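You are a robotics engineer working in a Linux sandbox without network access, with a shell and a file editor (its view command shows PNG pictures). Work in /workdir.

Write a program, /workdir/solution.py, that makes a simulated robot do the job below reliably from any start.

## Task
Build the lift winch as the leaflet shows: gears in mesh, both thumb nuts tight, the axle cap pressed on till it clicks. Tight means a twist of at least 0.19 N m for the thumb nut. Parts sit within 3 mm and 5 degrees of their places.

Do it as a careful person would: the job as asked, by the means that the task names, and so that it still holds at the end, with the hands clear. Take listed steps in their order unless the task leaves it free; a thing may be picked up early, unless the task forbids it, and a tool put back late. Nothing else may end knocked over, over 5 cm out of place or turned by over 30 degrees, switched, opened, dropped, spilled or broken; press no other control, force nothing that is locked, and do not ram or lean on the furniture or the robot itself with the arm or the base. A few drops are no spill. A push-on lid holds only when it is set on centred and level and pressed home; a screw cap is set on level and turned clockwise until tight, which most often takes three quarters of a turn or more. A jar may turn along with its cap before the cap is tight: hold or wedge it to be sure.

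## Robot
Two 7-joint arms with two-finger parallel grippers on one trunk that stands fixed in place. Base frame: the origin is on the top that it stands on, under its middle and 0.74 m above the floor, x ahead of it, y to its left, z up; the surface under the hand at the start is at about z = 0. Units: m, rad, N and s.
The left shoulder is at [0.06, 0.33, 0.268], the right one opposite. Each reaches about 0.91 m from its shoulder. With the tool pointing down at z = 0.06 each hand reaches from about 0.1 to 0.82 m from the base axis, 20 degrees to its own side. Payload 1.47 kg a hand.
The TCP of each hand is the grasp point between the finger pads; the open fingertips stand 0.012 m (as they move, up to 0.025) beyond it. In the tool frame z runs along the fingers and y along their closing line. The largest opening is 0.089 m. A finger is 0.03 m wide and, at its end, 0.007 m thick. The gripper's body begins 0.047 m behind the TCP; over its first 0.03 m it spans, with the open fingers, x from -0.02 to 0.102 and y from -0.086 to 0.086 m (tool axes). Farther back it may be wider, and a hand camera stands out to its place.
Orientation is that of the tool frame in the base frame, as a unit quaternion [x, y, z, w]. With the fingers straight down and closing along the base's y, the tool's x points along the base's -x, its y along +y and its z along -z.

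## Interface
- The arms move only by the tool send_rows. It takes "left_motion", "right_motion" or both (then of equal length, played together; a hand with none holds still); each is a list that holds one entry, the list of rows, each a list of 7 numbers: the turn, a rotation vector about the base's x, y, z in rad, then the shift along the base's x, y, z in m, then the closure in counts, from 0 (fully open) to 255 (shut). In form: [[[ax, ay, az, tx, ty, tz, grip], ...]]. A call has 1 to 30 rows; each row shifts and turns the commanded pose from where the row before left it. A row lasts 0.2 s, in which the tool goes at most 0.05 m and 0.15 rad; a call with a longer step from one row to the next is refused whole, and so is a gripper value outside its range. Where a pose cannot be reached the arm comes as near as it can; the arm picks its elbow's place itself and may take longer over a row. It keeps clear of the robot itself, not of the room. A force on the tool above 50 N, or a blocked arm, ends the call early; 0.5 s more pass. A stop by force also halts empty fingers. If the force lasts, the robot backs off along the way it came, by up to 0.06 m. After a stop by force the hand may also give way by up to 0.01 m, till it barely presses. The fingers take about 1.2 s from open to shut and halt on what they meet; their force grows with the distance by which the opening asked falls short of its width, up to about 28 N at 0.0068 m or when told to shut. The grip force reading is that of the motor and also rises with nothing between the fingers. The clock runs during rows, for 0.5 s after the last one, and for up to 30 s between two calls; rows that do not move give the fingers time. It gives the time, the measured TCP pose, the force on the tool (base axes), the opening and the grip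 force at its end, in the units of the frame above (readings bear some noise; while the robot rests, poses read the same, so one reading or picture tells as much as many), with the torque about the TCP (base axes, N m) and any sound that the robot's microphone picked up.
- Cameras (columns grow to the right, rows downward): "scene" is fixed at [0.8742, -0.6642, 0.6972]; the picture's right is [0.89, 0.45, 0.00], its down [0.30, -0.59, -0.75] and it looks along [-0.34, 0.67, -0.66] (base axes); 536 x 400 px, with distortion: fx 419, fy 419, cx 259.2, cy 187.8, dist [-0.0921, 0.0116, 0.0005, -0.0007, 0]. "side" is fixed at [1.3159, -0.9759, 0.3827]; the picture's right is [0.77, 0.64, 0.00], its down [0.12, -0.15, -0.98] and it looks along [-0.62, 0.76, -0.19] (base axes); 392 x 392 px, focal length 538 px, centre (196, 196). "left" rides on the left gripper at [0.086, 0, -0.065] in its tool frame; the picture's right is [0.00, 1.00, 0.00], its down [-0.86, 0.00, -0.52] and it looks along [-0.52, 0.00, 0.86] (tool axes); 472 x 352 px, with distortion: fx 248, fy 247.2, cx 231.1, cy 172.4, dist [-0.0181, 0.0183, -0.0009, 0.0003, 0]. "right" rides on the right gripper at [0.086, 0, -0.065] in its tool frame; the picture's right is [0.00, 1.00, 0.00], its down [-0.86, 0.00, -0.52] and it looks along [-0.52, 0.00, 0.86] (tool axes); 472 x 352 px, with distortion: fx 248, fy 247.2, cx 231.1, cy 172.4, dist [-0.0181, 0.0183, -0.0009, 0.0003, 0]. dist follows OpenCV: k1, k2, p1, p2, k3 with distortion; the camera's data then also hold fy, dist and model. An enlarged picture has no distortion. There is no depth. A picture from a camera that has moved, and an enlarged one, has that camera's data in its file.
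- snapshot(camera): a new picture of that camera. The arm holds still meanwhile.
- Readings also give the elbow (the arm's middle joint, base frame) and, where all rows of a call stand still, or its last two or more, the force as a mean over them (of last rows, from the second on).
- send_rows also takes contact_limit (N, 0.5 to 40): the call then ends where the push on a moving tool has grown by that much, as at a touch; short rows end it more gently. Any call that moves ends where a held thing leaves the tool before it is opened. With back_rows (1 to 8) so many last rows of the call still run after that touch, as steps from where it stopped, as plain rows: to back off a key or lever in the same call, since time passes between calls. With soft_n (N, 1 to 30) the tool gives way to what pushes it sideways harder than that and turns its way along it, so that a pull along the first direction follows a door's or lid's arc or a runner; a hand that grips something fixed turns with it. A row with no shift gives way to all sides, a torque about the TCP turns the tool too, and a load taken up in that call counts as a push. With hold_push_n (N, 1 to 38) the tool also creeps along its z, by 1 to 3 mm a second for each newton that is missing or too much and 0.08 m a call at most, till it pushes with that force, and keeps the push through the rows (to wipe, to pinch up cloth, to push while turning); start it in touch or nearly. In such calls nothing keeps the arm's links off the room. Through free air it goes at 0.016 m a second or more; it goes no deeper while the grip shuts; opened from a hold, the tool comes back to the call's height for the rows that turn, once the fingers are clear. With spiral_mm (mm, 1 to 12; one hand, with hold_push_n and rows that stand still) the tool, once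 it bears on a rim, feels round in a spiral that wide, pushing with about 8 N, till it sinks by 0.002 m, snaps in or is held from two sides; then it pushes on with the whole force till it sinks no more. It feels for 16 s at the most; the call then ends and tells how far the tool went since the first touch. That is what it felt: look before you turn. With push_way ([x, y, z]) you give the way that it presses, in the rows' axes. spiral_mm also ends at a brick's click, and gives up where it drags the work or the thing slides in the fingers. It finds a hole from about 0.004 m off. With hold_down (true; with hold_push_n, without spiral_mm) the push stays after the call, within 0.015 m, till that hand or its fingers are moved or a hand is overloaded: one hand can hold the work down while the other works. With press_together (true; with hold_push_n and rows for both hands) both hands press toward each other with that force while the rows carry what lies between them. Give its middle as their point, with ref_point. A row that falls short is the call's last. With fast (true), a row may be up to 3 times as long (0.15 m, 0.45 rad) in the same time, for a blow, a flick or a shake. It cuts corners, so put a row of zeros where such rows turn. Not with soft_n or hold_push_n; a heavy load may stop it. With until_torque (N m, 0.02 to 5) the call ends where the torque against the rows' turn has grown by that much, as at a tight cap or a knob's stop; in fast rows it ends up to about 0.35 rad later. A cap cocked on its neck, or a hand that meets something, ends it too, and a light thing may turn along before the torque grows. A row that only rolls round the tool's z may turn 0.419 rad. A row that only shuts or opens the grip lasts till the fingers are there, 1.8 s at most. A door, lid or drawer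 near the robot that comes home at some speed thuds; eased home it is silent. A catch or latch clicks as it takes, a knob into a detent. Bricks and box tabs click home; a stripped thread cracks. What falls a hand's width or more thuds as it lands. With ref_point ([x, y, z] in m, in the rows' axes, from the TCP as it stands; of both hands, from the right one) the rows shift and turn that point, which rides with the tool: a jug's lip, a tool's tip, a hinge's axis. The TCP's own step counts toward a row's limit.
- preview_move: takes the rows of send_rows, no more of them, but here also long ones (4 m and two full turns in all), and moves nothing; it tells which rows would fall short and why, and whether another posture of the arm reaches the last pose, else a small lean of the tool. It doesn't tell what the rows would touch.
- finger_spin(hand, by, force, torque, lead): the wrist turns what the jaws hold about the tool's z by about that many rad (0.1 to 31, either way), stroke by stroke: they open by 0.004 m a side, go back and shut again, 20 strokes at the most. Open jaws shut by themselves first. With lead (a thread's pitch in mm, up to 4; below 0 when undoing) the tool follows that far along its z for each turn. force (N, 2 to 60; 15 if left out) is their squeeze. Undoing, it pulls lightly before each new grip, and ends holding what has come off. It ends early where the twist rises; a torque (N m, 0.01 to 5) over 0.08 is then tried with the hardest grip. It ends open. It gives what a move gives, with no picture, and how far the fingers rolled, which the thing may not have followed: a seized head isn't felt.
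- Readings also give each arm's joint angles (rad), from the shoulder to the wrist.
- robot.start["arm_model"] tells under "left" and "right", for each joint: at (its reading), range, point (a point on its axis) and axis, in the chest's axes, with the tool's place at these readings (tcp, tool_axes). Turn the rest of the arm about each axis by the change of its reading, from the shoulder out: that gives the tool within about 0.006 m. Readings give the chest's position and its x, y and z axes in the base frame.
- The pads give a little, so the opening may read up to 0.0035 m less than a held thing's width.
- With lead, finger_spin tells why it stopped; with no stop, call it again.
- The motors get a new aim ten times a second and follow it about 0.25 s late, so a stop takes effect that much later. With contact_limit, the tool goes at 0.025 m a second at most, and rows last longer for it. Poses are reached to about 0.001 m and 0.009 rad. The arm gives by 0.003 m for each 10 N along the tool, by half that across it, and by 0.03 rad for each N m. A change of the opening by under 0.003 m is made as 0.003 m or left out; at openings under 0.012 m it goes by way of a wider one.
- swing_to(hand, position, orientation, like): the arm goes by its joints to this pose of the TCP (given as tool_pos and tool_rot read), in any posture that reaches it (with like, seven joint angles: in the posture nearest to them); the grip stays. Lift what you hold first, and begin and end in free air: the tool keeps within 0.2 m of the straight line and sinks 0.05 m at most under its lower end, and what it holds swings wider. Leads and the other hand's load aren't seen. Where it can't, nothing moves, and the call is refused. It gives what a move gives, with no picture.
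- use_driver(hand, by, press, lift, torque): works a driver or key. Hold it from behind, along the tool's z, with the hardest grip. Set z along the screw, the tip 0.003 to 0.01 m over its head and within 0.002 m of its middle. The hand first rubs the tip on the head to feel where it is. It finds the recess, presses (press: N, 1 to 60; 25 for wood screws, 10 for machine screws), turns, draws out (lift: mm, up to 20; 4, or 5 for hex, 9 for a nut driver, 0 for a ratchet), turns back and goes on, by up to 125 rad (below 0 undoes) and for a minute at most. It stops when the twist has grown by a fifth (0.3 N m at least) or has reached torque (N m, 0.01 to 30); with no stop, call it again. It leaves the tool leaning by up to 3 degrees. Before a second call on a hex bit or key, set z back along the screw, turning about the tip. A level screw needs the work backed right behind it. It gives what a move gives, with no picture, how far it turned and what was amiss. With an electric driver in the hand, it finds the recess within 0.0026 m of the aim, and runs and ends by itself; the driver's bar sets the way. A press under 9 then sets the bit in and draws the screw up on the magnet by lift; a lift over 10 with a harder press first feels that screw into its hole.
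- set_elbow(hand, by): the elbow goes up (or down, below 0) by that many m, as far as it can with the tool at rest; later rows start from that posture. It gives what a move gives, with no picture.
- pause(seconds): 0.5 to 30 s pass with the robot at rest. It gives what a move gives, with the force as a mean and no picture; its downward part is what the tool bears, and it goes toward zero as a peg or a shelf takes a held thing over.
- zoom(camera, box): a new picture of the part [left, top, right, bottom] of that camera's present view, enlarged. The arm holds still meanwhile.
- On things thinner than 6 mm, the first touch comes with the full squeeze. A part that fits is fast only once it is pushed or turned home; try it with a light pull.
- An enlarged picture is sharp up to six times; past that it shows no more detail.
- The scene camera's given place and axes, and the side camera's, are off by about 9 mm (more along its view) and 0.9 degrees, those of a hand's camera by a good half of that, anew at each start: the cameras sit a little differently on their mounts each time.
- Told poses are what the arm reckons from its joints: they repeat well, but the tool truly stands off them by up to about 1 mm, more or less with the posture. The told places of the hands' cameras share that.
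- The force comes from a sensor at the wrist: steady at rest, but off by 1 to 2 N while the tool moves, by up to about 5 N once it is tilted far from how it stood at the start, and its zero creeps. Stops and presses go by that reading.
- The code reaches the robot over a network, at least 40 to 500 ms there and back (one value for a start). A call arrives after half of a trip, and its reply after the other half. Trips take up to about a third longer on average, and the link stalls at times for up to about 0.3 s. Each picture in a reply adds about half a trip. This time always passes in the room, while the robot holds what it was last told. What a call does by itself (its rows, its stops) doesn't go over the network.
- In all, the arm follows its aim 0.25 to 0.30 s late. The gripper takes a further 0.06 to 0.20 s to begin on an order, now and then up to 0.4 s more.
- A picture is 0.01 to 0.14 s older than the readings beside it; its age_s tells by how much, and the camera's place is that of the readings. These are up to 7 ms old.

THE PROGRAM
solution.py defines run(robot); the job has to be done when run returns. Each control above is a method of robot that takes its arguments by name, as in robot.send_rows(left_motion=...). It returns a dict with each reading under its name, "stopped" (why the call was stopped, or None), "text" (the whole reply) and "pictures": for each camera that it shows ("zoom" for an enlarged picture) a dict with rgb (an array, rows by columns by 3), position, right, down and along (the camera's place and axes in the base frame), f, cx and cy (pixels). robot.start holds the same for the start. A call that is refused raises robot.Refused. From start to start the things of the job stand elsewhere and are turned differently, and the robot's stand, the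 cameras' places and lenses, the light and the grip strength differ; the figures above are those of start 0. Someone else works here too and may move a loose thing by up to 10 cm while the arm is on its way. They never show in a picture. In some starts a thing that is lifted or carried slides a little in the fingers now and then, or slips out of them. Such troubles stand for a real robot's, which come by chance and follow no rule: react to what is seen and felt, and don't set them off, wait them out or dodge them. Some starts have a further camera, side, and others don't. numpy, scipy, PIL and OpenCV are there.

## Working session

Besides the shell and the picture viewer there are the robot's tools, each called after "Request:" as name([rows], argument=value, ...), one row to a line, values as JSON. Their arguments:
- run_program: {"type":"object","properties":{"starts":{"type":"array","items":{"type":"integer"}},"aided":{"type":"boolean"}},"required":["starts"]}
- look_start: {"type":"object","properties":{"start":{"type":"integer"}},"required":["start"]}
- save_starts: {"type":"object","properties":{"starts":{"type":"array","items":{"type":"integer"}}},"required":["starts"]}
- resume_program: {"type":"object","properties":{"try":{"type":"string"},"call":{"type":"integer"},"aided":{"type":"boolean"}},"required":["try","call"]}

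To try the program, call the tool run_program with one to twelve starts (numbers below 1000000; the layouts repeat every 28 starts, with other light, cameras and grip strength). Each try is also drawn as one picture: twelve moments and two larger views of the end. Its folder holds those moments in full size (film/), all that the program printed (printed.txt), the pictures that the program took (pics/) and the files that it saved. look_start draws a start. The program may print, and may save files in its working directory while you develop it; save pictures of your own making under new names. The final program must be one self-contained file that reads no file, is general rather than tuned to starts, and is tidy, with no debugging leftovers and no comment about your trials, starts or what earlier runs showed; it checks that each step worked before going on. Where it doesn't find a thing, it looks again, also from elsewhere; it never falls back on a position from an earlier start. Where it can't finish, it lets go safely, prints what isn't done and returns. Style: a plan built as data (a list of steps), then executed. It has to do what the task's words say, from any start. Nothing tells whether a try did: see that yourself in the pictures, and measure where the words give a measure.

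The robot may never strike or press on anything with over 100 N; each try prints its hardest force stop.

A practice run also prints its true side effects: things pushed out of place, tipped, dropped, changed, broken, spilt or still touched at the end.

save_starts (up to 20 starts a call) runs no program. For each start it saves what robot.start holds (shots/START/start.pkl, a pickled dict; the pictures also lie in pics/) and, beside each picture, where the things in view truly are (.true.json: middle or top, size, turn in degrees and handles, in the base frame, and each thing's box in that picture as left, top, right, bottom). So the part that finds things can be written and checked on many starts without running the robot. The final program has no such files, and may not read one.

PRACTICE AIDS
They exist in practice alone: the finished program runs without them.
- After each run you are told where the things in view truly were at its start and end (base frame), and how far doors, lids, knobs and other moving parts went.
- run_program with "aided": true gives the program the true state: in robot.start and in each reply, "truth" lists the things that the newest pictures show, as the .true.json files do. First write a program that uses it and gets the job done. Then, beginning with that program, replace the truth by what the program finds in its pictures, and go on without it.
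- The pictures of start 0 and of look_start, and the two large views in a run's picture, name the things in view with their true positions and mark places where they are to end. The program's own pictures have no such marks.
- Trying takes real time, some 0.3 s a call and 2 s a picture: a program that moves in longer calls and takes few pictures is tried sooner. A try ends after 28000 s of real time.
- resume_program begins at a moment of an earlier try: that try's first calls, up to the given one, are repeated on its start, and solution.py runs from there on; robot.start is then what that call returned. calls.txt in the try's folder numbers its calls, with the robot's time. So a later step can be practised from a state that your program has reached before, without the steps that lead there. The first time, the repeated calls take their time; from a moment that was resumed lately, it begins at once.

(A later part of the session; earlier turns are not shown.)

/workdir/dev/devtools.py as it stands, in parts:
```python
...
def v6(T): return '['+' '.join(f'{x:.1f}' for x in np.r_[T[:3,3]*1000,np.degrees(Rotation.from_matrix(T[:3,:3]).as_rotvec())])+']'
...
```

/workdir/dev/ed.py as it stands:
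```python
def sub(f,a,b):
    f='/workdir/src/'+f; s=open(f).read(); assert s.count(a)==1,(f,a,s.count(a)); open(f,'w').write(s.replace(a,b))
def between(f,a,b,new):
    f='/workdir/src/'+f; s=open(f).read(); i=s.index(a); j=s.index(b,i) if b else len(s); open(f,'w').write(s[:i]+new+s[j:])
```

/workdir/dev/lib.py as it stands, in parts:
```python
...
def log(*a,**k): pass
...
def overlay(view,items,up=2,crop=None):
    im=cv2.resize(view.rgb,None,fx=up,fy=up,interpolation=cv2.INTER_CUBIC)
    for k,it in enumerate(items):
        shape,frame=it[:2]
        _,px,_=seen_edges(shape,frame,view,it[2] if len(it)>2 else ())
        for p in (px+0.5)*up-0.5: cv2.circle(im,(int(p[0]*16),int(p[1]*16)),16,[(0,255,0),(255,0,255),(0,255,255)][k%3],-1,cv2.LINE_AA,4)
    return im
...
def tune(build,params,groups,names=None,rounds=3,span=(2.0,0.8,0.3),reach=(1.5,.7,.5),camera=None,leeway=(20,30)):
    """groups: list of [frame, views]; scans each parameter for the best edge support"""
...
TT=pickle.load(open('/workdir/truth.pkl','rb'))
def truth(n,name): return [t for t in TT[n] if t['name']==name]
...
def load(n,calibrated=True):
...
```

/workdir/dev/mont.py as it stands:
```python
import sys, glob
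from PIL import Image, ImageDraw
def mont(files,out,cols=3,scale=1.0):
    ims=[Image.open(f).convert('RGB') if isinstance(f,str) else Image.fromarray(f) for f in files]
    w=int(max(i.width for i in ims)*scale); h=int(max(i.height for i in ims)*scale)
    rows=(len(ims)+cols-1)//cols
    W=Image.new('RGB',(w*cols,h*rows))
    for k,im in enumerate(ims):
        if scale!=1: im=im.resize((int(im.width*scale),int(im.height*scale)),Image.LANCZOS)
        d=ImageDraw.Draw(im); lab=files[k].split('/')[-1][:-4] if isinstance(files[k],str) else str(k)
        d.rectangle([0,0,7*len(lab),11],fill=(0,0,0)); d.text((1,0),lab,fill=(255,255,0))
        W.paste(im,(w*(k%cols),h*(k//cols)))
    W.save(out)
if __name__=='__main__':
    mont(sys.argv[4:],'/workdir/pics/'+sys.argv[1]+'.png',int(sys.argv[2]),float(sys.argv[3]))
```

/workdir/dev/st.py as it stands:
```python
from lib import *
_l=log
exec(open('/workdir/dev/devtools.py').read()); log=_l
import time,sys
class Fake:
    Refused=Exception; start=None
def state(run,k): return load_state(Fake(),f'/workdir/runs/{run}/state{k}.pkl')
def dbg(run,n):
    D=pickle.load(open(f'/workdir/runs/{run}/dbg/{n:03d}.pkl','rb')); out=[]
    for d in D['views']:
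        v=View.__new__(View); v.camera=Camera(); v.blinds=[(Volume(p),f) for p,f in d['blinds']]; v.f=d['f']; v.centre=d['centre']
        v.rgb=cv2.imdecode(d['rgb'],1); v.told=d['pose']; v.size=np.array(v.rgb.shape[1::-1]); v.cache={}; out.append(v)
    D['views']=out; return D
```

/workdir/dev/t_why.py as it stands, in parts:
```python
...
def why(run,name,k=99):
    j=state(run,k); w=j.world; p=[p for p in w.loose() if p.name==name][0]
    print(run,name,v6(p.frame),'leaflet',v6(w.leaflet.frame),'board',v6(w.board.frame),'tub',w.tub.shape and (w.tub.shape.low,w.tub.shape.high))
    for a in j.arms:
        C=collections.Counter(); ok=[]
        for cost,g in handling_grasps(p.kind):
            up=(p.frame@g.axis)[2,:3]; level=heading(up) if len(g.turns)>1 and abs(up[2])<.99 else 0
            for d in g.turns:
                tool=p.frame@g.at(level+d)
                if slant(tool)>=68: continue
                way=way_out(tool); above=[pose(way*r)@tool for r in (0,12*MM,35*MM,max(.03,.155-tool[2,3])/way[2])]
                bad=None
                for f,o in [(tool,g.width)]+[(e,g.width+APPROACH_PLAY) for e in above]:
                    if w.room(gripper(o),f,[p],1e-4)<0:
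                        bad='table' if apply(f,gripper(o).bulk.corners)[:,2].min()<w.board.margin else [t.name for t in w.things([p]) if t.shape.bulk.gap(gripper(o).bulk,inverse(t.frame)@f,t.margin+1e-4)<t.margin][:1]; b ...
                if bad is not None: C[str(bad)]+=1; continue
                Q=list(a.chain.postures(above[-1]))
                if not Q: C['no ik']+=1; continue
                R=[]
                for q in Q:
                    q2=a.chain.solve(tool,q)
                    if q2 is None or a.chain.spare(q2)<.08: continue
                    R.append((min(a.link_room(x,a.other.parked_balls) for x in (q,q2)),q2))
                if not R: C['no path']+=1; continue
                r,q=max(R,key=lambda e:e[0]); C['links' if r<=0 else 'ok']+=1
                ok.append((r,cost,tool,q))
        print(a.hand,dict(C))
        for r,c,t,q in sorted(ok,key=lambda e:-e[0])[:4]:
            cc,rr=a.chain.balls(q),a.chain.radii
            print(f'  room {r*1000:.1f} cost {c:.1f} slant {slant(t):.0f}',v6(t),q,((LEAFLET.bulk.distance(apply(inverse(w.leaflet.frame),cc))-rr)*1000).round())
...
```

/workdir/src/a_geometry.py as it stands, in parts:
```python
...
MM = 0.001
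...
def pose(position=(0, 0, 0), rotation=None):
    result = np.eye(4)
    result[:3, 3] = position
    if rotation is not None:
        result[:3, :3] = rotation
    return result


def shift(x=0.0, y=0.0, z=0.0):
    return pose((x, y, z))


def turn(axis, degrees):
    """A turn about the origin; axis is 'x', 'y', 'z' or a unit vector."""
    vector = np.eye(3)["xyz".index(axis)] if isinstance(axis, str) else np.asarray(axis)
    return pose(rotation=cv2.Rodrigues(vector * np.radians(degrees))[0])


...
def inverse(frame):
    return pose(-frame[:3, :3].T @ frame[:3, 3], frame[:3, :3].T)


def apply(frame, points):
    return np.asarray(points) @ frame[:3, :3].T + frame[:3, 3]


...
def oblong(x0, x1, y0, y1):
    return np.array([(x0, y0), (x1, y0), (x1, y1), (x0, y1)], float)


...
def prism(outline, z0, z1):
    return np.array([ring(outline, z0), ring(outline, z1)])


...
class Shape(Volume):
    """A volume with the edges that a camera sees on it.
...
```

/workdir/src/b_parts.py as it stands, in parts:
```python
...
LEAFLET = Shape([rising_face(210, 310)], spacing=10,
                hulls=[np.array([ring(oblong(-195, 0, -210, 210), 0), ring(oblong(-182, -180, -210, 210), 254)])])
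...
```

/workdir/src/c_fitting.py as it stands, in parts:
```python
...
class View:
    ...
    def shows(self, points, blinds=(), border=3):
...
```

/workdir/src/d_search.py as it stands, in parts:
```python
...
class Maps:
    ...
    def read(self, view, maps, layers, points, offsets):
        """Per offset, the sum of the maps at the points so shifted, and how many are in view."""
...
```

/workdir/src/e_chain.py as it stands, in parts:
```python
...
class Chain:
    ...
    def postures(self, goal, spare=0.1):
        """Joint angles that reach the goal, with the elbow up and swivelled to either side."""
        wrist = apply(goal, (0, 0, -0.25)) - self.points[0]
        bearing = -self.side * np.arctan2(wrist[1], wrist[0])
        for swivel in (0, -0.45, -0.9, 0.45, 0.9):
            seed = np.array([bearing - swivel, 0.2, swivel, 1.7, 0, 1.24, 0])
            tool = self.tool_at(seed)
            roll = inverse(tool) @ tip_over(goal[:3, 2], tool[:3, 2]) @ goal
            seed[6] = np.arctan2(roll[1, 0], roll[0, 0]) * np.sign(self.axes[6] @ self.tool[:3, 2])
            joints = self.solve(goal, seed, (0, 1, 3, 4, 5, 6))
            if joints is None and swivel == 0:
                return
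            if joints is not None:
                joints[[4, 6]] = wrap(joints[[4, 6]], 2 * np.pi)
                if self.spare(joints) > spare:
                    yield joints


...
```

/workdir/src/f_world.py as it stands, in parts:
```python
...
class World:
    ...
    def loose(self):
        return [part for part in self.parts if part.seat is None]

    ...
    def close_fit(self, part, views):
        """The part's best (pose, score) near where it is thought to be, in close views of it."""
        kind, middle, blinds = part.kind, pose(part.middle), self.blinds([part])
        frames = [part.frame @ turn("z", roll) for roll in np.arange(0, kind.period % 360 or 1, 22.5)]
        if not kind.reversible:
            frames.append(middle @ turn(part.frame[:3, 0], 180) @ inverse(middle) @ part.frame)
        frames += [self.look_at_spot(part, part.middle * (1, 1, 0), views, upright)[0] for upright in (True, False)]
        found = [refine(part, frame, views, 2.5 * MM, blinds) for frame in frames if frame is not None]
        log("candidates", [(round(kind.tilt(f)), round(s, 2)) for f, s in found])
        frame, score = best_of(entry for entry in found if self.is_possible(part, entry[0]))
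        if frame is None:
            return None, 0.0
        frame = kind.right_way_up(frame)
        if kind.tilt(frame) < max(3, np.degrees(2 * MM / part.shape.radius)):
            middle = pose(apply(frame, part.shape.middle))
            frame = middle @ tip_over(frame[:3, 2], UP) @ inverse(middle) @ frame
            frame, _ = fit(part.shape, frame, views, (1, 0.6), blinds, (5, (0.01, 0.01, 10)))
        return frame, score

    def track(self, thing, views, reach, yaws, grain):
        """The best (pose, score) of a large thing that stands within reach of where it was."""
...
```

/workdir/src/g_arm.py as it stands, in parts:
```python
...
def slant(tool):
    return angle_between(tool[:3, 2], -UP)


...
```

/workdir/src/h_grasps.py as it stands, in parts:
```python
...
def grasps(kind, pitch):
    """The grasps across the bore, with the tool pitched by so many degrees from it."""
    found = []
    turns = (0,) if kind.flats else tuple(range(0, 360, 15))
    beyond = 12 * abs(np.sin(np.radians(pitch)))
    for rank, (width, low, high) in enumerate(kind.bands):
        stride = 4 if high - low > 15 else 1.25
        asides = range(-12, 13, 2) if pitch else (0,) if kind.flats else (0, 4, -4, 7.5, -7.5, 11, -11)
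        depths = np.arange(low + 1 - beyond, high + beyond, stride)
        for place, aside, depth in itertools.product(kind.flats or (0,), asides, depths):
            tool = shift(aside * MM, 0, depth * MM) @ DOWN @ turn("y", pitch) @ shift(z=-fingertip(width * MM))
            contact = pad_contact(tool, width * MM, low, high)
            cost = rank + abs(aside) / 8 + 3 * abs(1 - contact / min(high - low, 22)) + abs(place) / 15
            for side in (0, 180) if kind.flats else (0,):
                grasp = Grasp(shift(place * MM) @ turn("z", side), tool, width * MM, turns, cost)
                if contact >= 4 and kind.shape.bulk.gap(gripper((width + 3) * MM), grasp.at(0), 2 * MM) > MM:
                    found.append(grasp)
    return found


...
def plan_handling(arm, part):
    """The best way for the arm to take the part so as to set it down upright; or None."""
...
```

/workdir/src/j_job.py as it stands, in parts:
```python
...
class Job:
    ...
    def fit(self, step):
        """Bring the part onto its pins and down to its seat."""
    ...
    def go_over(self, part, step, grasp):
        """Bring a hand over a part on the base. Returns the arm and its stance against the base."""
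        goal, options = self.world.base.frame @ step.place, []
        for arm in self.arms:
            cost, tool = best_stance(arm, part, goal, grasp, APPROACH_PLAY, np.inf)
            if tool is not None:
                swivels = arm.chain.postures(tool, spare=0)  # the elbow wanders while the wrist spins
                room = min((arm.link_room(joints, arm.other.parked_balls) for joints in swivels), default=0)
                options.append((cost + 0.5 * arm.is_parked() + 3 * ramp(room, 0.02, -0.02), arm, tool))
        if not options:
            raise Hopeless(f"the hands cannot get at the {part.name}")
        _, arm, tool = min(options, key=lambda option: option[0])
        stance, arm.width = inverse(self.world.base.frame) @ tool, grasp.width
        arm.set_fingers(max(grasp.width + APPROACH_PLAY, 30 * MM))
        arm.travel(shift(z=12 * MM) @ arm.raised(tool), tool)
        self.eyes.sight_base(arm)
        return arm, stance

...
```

```bash
cd /workdir/dev && export OMP_NUM_THREADS=1 OPENBLAS_NUM_THREADS=1 && cat > tmp.py <<'EOF'
from ed import *
sub('f_world.py','''            frame, _ = fit(part.shape, frame, views, (1, 0.6), blinds, (5, (0.01, 0.01, 10)))
        return frame, score
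''','''            frame, _ = fit(part.shape, frame, views, (1, 0.6), blinds, (5, (0.01, 0.01, 10)))
        sunk = -apply(frame, part.shape.bulk.corners)[:, 2].min()
        return shift(z=max(0, sunk - 0.5 * MM)) @ frame, score
''')
sub('h_grasps.py','if contact >= 4 and','if contact >= 3 and')
sub('e_chain.py','for swivel in (0, -0.45, -0.9, 0.45, 0.9):','for swivel in (0, -0.45, -0.9, -1.35, 0.45, 0.9):')
sub('j_job.py','swivels = arm.chain.postures(tool, spare=0)  #','swivels = arm.chain.postures(tool, spare=0)  #')
EOF
python tmp.py; sed -i 's/^    print(run,name,v6(p.frame)/    p.frame=shift(z=max(0,-apply(p.frame,p.shape.bulk.corners)[:,2].min()-.0005))@p.frame\n    print(run,name,v6(p.frame)/' t_why.py; (timeout 500 python t_why.py 034_start9 "brass collar" > /tmp/p1.txt 2>&1 &); timeout 500 python t_why.py 034_start3 "drum gear"; sleep 10; cat /tmp/p1.txt
```

```text
034_start3 drum gear [252.9 -330.2 -0.2 0.0 -0.0 153.8] leaflet [315.1 -56.2 -0.1 -0.0 0.0 -0.3] board [524.4 -71.1 -0.1 -0.0 -0.0 -0.1] tub (array([ 0.  , -0.65,  0.  ]), array([ 0.32, -0.42,  0.15]))
right {'table': 17376, "['tub']": 110, "['leaflet']": 898}
left {'table': 17376, "['tub']": 110, "['leaflet']": 898}
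034_start9 brass collar [687.6 -154.8 7.5 -123.5 1.3 127.8] leaflet [292.8 -62.0 0.0 0.0 -0.0 -10.4] board [524.9 -69.4 -0.1 -0.0 0.0 -0.1] tub (array([ 0.  , -0.66,  0.  ]), array([ 0.33, -0.42,  0.15]))
right {'table': 19896, "['project board']": 225, 'links': 21, 'ok': 13, 'no ik': 3}
  room 12.6 cost 8.6 slant 28 [683.9 -154.6 31.7 174.1 -3.4 43.4] [ 0.91  0.81 -0.61  1.85  0.83  0.22 -0.19] [ 45.  19.  33.  57. 118. 210. 177. 144. 231. 236. 243. 248. 253. 261. 321. 328.]
  room 12.3 cost 9.1 slant 28 [685.1 -154.7 31.7 174.1 -3.4 43.4] [ 0.91  0.82 -0.61  1.84  0.84  0.22 -0.19] [ 45.  18.  32.  56. 118. 210. 177. 144. 231. 237. 243. 249. 254. 262. 322. 329.]
  room 6.6 cost 9.7 slant 13 [687.5 -154.8 32.1 178.6 -3.4 20.4] [ 0.89  0.91 -0.75  1.62  0.77  0.69 -0.11] [ 43.  13.  23.  48. 109. 206. 171. 136. 248. 266. 287. 305. 323. 328. 371. 394.]
  room 6.2 cost 9.7 slant 13 [688.7 -154.8 32.1 178.6 -3.4 20.4] [ 0.89  0.91 -0.75  1.61  0.77  0.7  -0.11] [ 43.  12.  23.  48. 108. 206. 171. 136. 248. 266. 288. 306. 324. 329. 372. 395.]
left {'table': 19896, "['project board']": 225, 'no ik': 33, 'ok': 4}
  room 13.0 cost 8.6 slant 28 [683.9 -154.6 31.7 2.9 152.0 -0.7] [ 0.74  1.2  -0.03  0.88 -0.42  0.73 -2.18] [125.  65.  21.  19.  52.  73.  95. 119. 192. 213. 237. 258. 278. 254. 321. 328.]
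  room 13.0 cost 8.6 slant 28 [683.9 -154.6 31.7 174.1 -3.4 43.4] [ 0.74  1.2  -0.03  0.88 -0.42  0.73  0.96] [125.  65.  21.  19.  52.  73.  95. 119. 192. 213. 237. 258. 278. 254. 321. 328.]
  room 12.1 cost 9.1 slant 28 [685.1 -154.7 31.7 2.9 152.0 -0.7] [ 0.74  1.2  -0.03  0.87 -0.42  0.73 -2.19] [125.  65.  21.  18.  51.  73.  95. 118. 192. 213. 237. 258. 279. 255. 322. 329.]
  room 12.1 cost 9.1 slant 28 [685.1 -154.7 31.7 174.1 -3.4 43.4] [ 0.74  1.2  -0.03  0.86 -0.42  0.73  0.96] [125.  65.  21.  18.  51.  72.  94. 118. 192. 213. 237. 258. 279. 255. 322. 329.]
```

```bash
cd /workdir/dev && export OMP_NUM_THREADS=1 OPENBLAS_NUM_THREADS=1 && cat > tmp.py <<'EOF'
exec(open('/workdir/dev/st.py').read())
L=pickle.load(open('/workdir/runs/009_start0/log.pkl','rb'))
def walk(x):
    if isinstance(x,dict):
        if x.get('name')=='wash tub': return x
        for v in x.values():
            r=walk(v)
            if r: return r
    elif isinstance(x,(list,tuple)):
        for v in x:
            r=walk(v)
            if r: return r
print(walk(L))
j=state('034_start3',99); w=j.world; p=[p for p in w.loose() if p.name=='drum gear'][0]
for lm,tm in ((6,8),(3,3),(3,0),(1,-3),(1,-8)):
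    w.leaflet.margin,w.tub.margin=lm*MM,tm*MM; t=time.time()
    T=plan_handling(j.arms[0],p); print(lm,tm,T and (round(T.cost,1),v6(T.pick),slant(T.pick)),round(time.time()-t))
D=dbg('034_start3',25); V=[v for v in D['views'] if v.shows([np.array([.25,-.42,.05])])[0]]
ims=[overlay(v,[(w.tub.shape,w.tub.frame),(LEAFLET,w.leaflet.frame)],up=1) for v in V]
D=dbg('034_start3',26); print(len(V))
cv2.imwrite('/workdir/pics/a.png',np.vstack(ims)[...,::-1])
EOF
python tmp.py
```

```text
{'name': 'wash tub', 'centre': [0.17, -0.535, 0.043], 'size': [0.23, 0.3, 0.085], 'yaw': 90.0, 'tilt': 0, 'foot_top_z': [0.0, 0.085]}
6 8 None 8
3 3 (np.float64(3.5), '[254.6 -331.0 28.2 -170.6 39.8 22.5]', np.float64(15.000049501748288)) 1
3 0 (np.float64(3.5), '[254.6 -331.0 28.2 -170.6 39.8 22.5]', np.float64(15.000049501748288)) 1
1 -3 (np.float64(3.5), '[249.8 -327.5 29.5 -162.3 61.1 21.4]', np.float64(15.00006680176915)) 1
1 -8 (np.float64(3.5), '[249.8 -327.5 29.5 -162.3 61.1 21.4]', np.float64(15.00006680176915)) 2
2
```

View /workdir/pics/a.png

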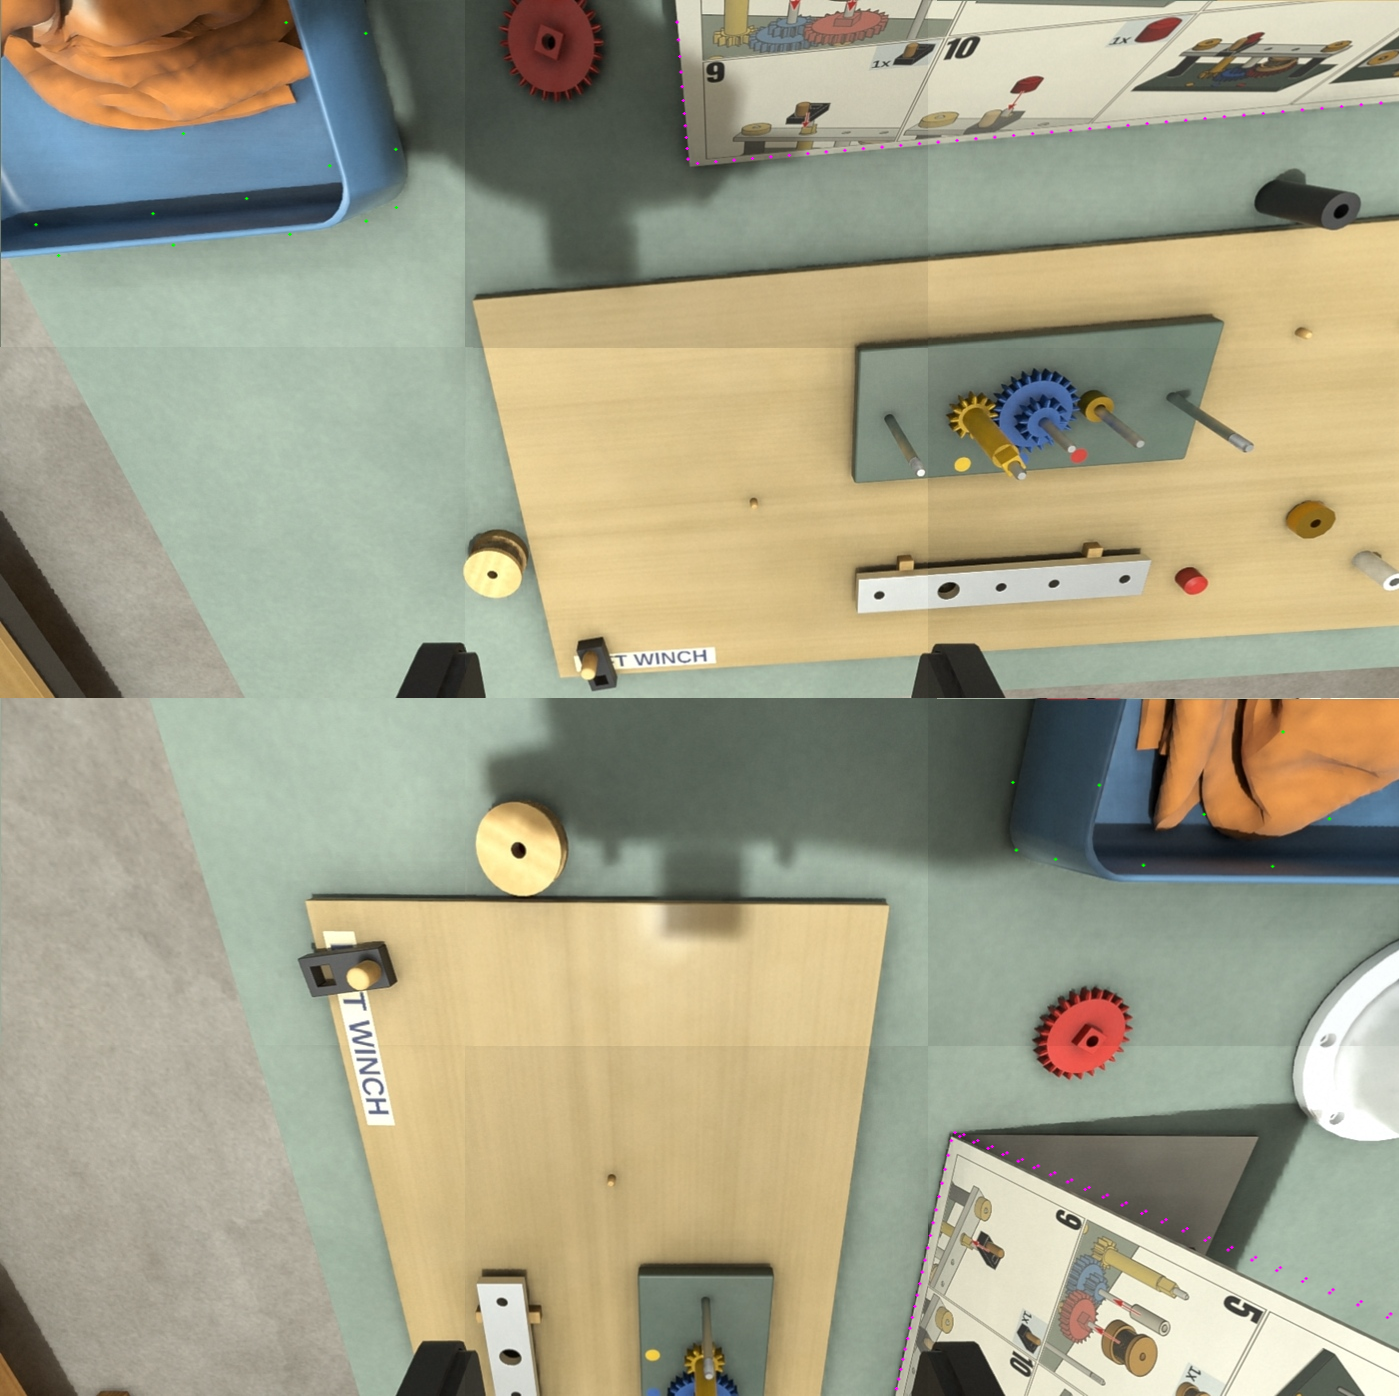

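```bash
cd /workdir/dev && export OMP_NUM_THREADS=1 OPENBLAS_NUM_THREADS=1 && cat > t_leaf3.py <<'EOF'
exec(open('/workdir/dev/st.py').read())
print({n:(truth(n,'winch leaflet')[0]['size'],truth(n,'winch leaflet')[0]['centre']) for n in TT if truth(n,'winch leaflet')})
def build(lean,length):
    return Shape([apply(shift(z=4*MM)@turn('y',-lean),prism(oblong(-4,0,-210,210),0,length))],spacing=6)
ims=[]
for run,n in (('034_start3',3),('034_start9',3),('034_start7',3),('034_start4',3),('034_start2',3)):
    j=state(run,4); F=j.world.leaflet.frame
    V=dbg(run,1)['views']; V=dbg(run,2)['views']+dbg(run,n)['views']
    out=[]
    for lean in range(20,40,2):
        f,s=fit(build(lean,300),F,V,(6,3,1.5,.8),leeway=((30,30,.1),(.01,.01,10))); out.append(f'{lean}:{s:.2f}')
    print(run,len(V),' '.join(out))
    if run in('034_start3','034_start9'):
        for v in V:
            if v.shows(apply(F,LEAFLET.points)).mean()>.15: ims.append(cv2.resize(overlay(v,[(LEAFLET,F)],up=2 if v.rgb.shape[1]<600 else 1),None,fx=1,fy=1))
for k,im in enumerate(ims): cv2.imwrite(f'/tmp/lf{k:02d}.png',im[...,::-1])
print(len(ims))
EOF
rm -f /tmp/lf*.png; python t_leaf3.py; cd ..; python dev/mont.py a 3 0.65 /tmp/lf0[0-8].png
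```

```text
{0: ([0.42, 0.193, 0.265], [0.221, -0.077, 0.133]), 1: ([0.42, 0.193, 0.265], [0.199, -0.004, 0.133]), 2: ([0.42, 0.193, 0.265], [0.209, -0.062, 0.133]), 3: ([0.42, 0.193, 0.265], [0.219, -0.056, 0.133]), 4: ([0.42, 0.193, 0.265], [0.196, 0.021, 0.133]), 5: ([0.42, 0.193, 0.265], [0.199, -0.012, 0.133]), 6: ([0.42, 0.193, 0.265], [0.215, -0.088, 0.133]), 7: ([0.42, 0.193, 0.265], [0.211, 0.039, 0.133]), 8: ([0.42, 0.193, 0.265], [0.198, 0.016, 0.133]), 9: ([0.42, 0.193, 0.265], [0.198, -0.047, 0.133]), 10: ([0.42, 0.193, 0.265], [0.223, -0.074, 0.133]), 11: ([0.42, 0.193, 0.265], [0.208, -0.044, 0.133]), 12: ([0.42, 0.193, 0.265], [0.232, -0.097, 0.133]), 13: ([0.42, 0.193, 0.265], [0.212, -0.084, 0.133])}
034_start3 10 20:0.37 22:0.40 24:0.42 26:0.43 28:0.48 30:0.41 32:0.37 34:0.36 36:0.35 38:0.37
034_start9 10 20:0.43 22:0.44 24:0.45 26:0.43 28:0.46 30:0.52 32:0.49 34:0.46 36:0.44 38:0.43
034_start7 10 20:0.37 22:0.38 24:0.39 26:0.41 28:0.42 30:0.45 32:0.41 34:0.41 36:0.41 38:0.40
034_start4 10 20:0.38 22:0.38 24:0.39 26:0.41 28:0.45 30:0.50 32:0.45 34:0.42 36:0.40 38:0.39
034_start2 10 20:0.41 22:0.43 24:0.46 26:0.46 28:0.45 30:0.45 32:0.41 34:0.39 36:0.43 38:0.43
17
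```

View /workdir/pics/a.png

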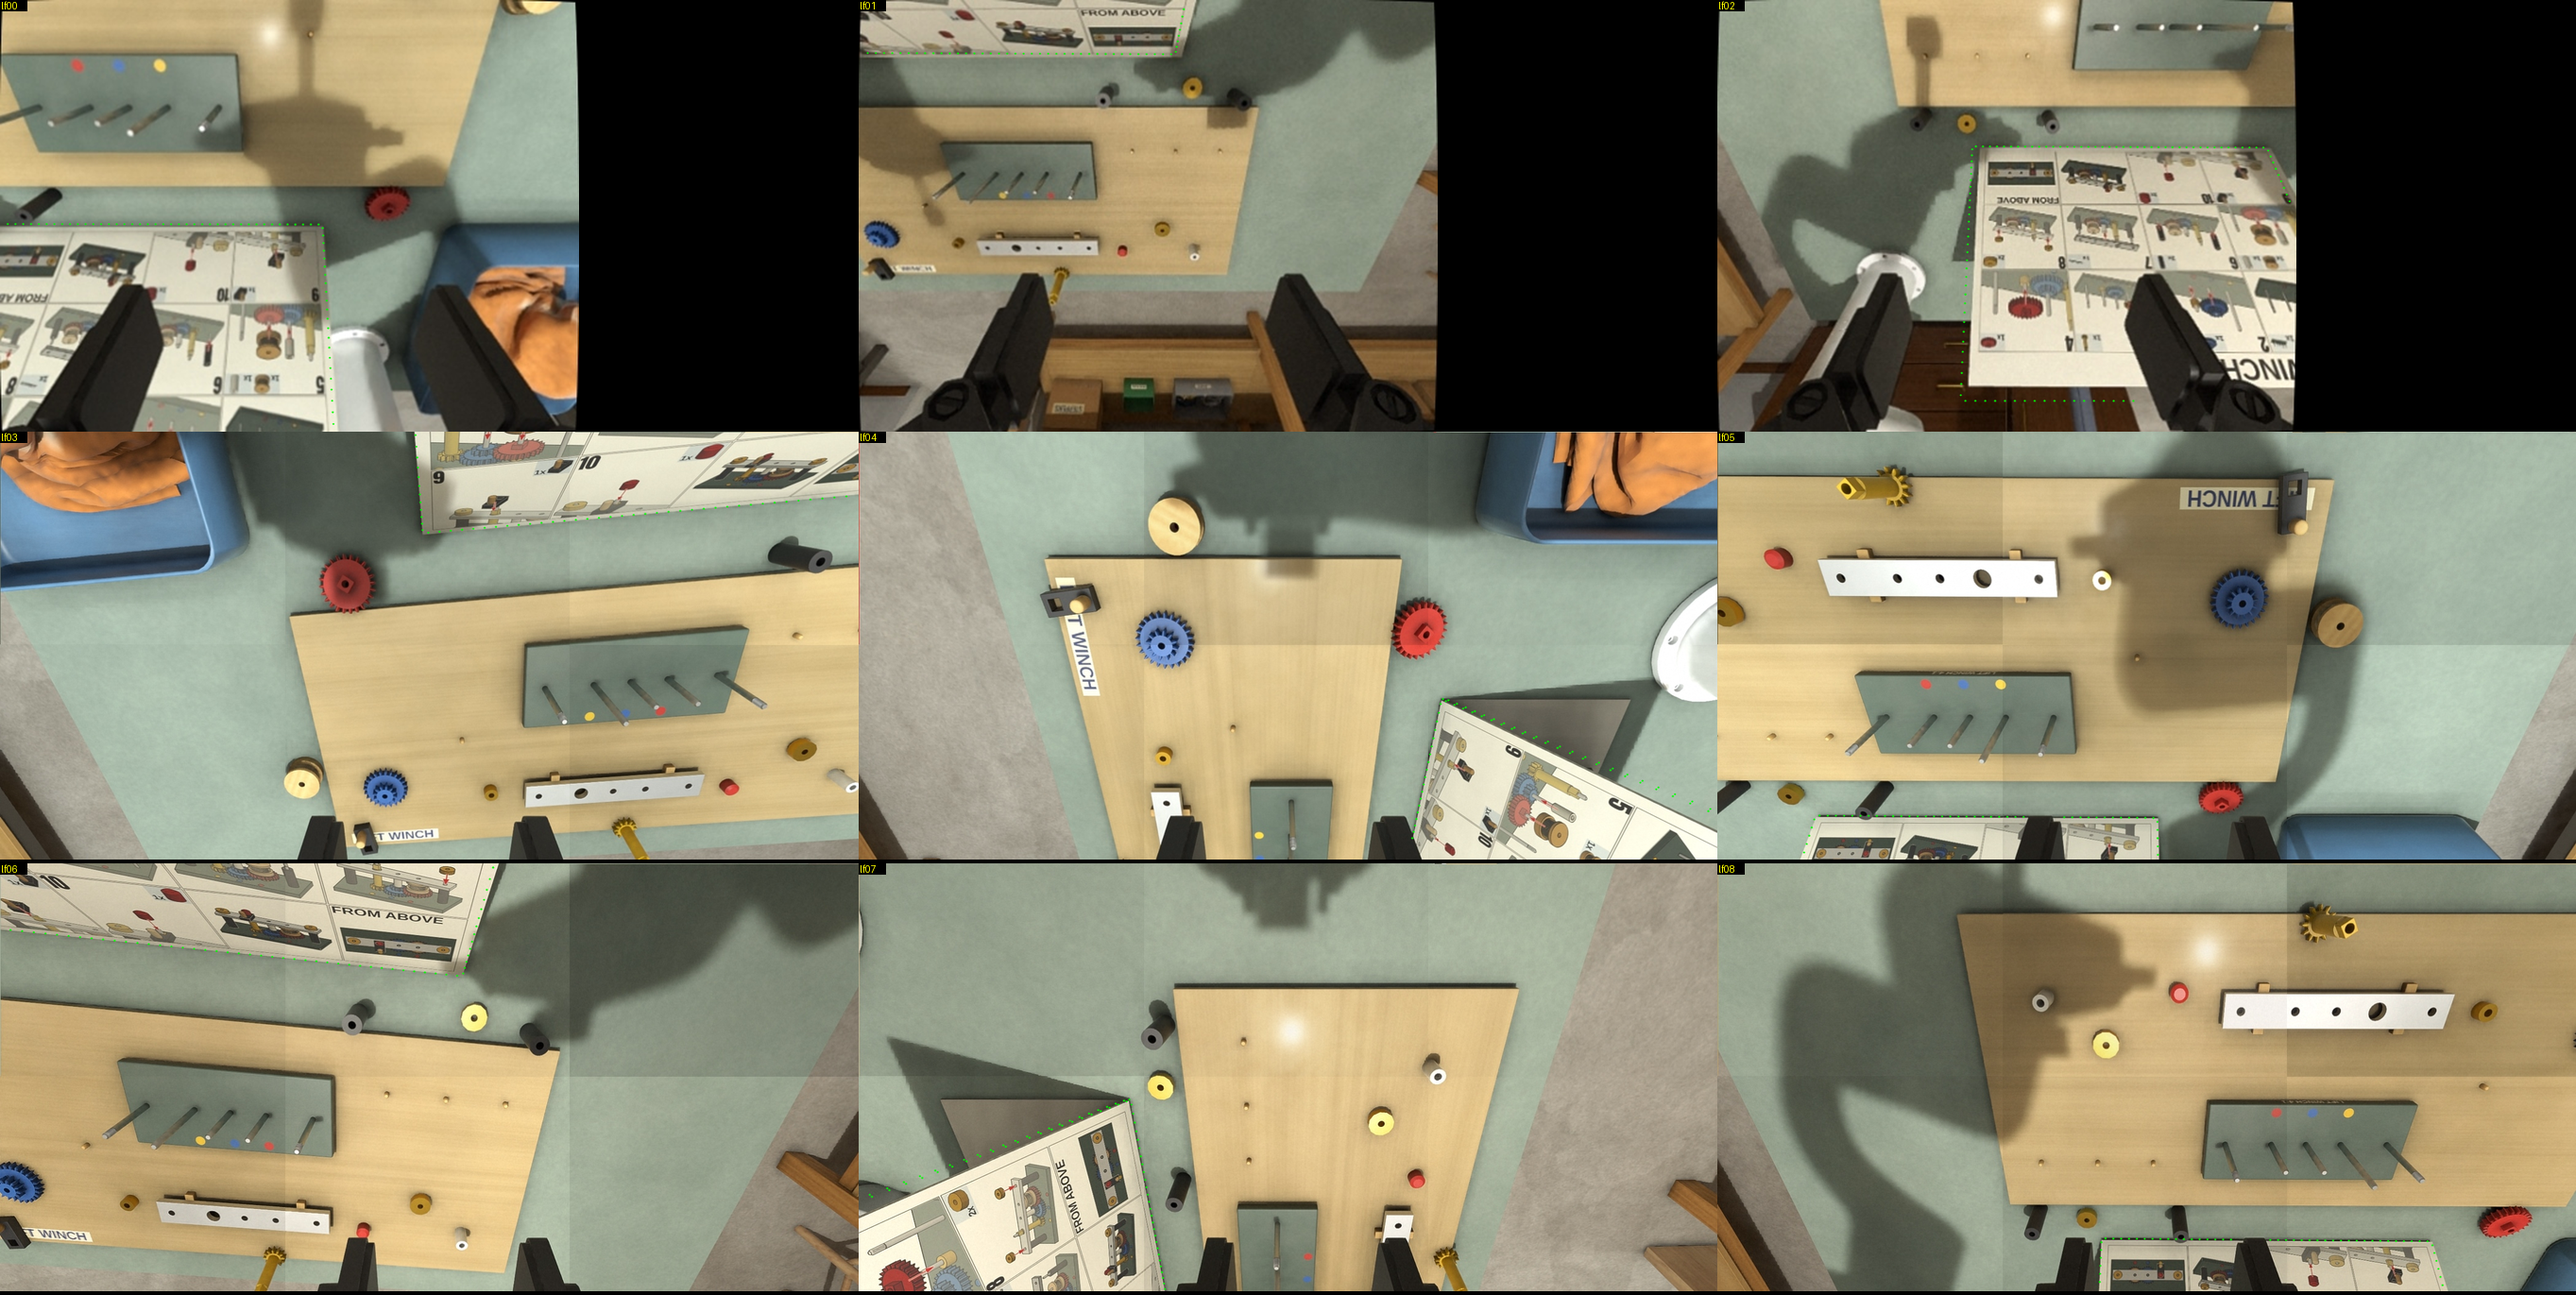

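```bash
cd /workdir/dev && export OMP_NUM_THREADS=1 OPENBLAS_NUM_THREADS=1 && cat > t_leaf3.py <<'EOF'
exec(open('/workdir/dev/st.py').read())
def build(lean,length,hw,thick,foot):
    return Shape([apply(shift(z=foot*MM)@turn('y',-lean),prism(oblong(-thick,0,-hw,hw),0,length))],spacing=6)
G=[]
for run in ('034_start3','034_start9','034_start7','034_start4','034_start2'):
    j=state(run,4); F=j.world.leaflet.frame
    V=dbg(run,2)['views']+dbg(run,3)['views']
    # undo nothing: the first four views carry no calibration
    G.append([F,V])
P=tune(build,dict(lean=30.,length=300.,hw=210.,thick=3.,foot=3.),G,names=['lean','length','hw'],span=(6,2,1),reach=(6,3,1.5),leeway=((30,30,.1),(.01,.01,10)))
for g,n in zip(G,(3,9,7,4,2)):
    t=truth(n,'winch leaflet')[0]; print(v6(inverse(pose((*t['centre'][:2],0))@turn('z',t['yaw']-90))@g[0]))
S=build(**P)
k=0
for g in G[:3]:
    for v in (g[1][2],g[1][5],g[1][8]):
        cv2.imwrite(f'/tmp/lf{k:02d}.png',overlay(v,[(S,g[0])],up=2 if v.rgb.shape[1]<600 else 1)[...,::-1]); k+=1
EOF
rm -f /tmp/lf*.png; python t_leaf3.py; cd ..; python dev/mont.py a 3 0.5 /tmp/lf0[0-8].png
```

```text
{'lean': 29.29, 'length': 303.0, 'hw': 210.0, 'thick': 3.0, 'foot': 3.0} 0.392
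{'lean': 29.29, 'length': 303.04, 'hw': 210.01, 'thick': 3.0, 'foot': 3.0} 0.413
{'lean': 29.29, 'length': 303.43, 'hw': 210.02, 'thick': 3.0, 'foot': 3.0} 0.413
[96.5 -0.6 0.0 -0.0 0.0 -0.1]
[95.9 1.3 0.2 0.0 -0.0 -0.5]
[96.3 -0.3 -0.1 0.0 0.0 0.0]
[96.8 -0.1 0.1 0.0 -0.0 -0.2]
[97.5 -1.3 -0.0 0.0 0.0 0.5]
```

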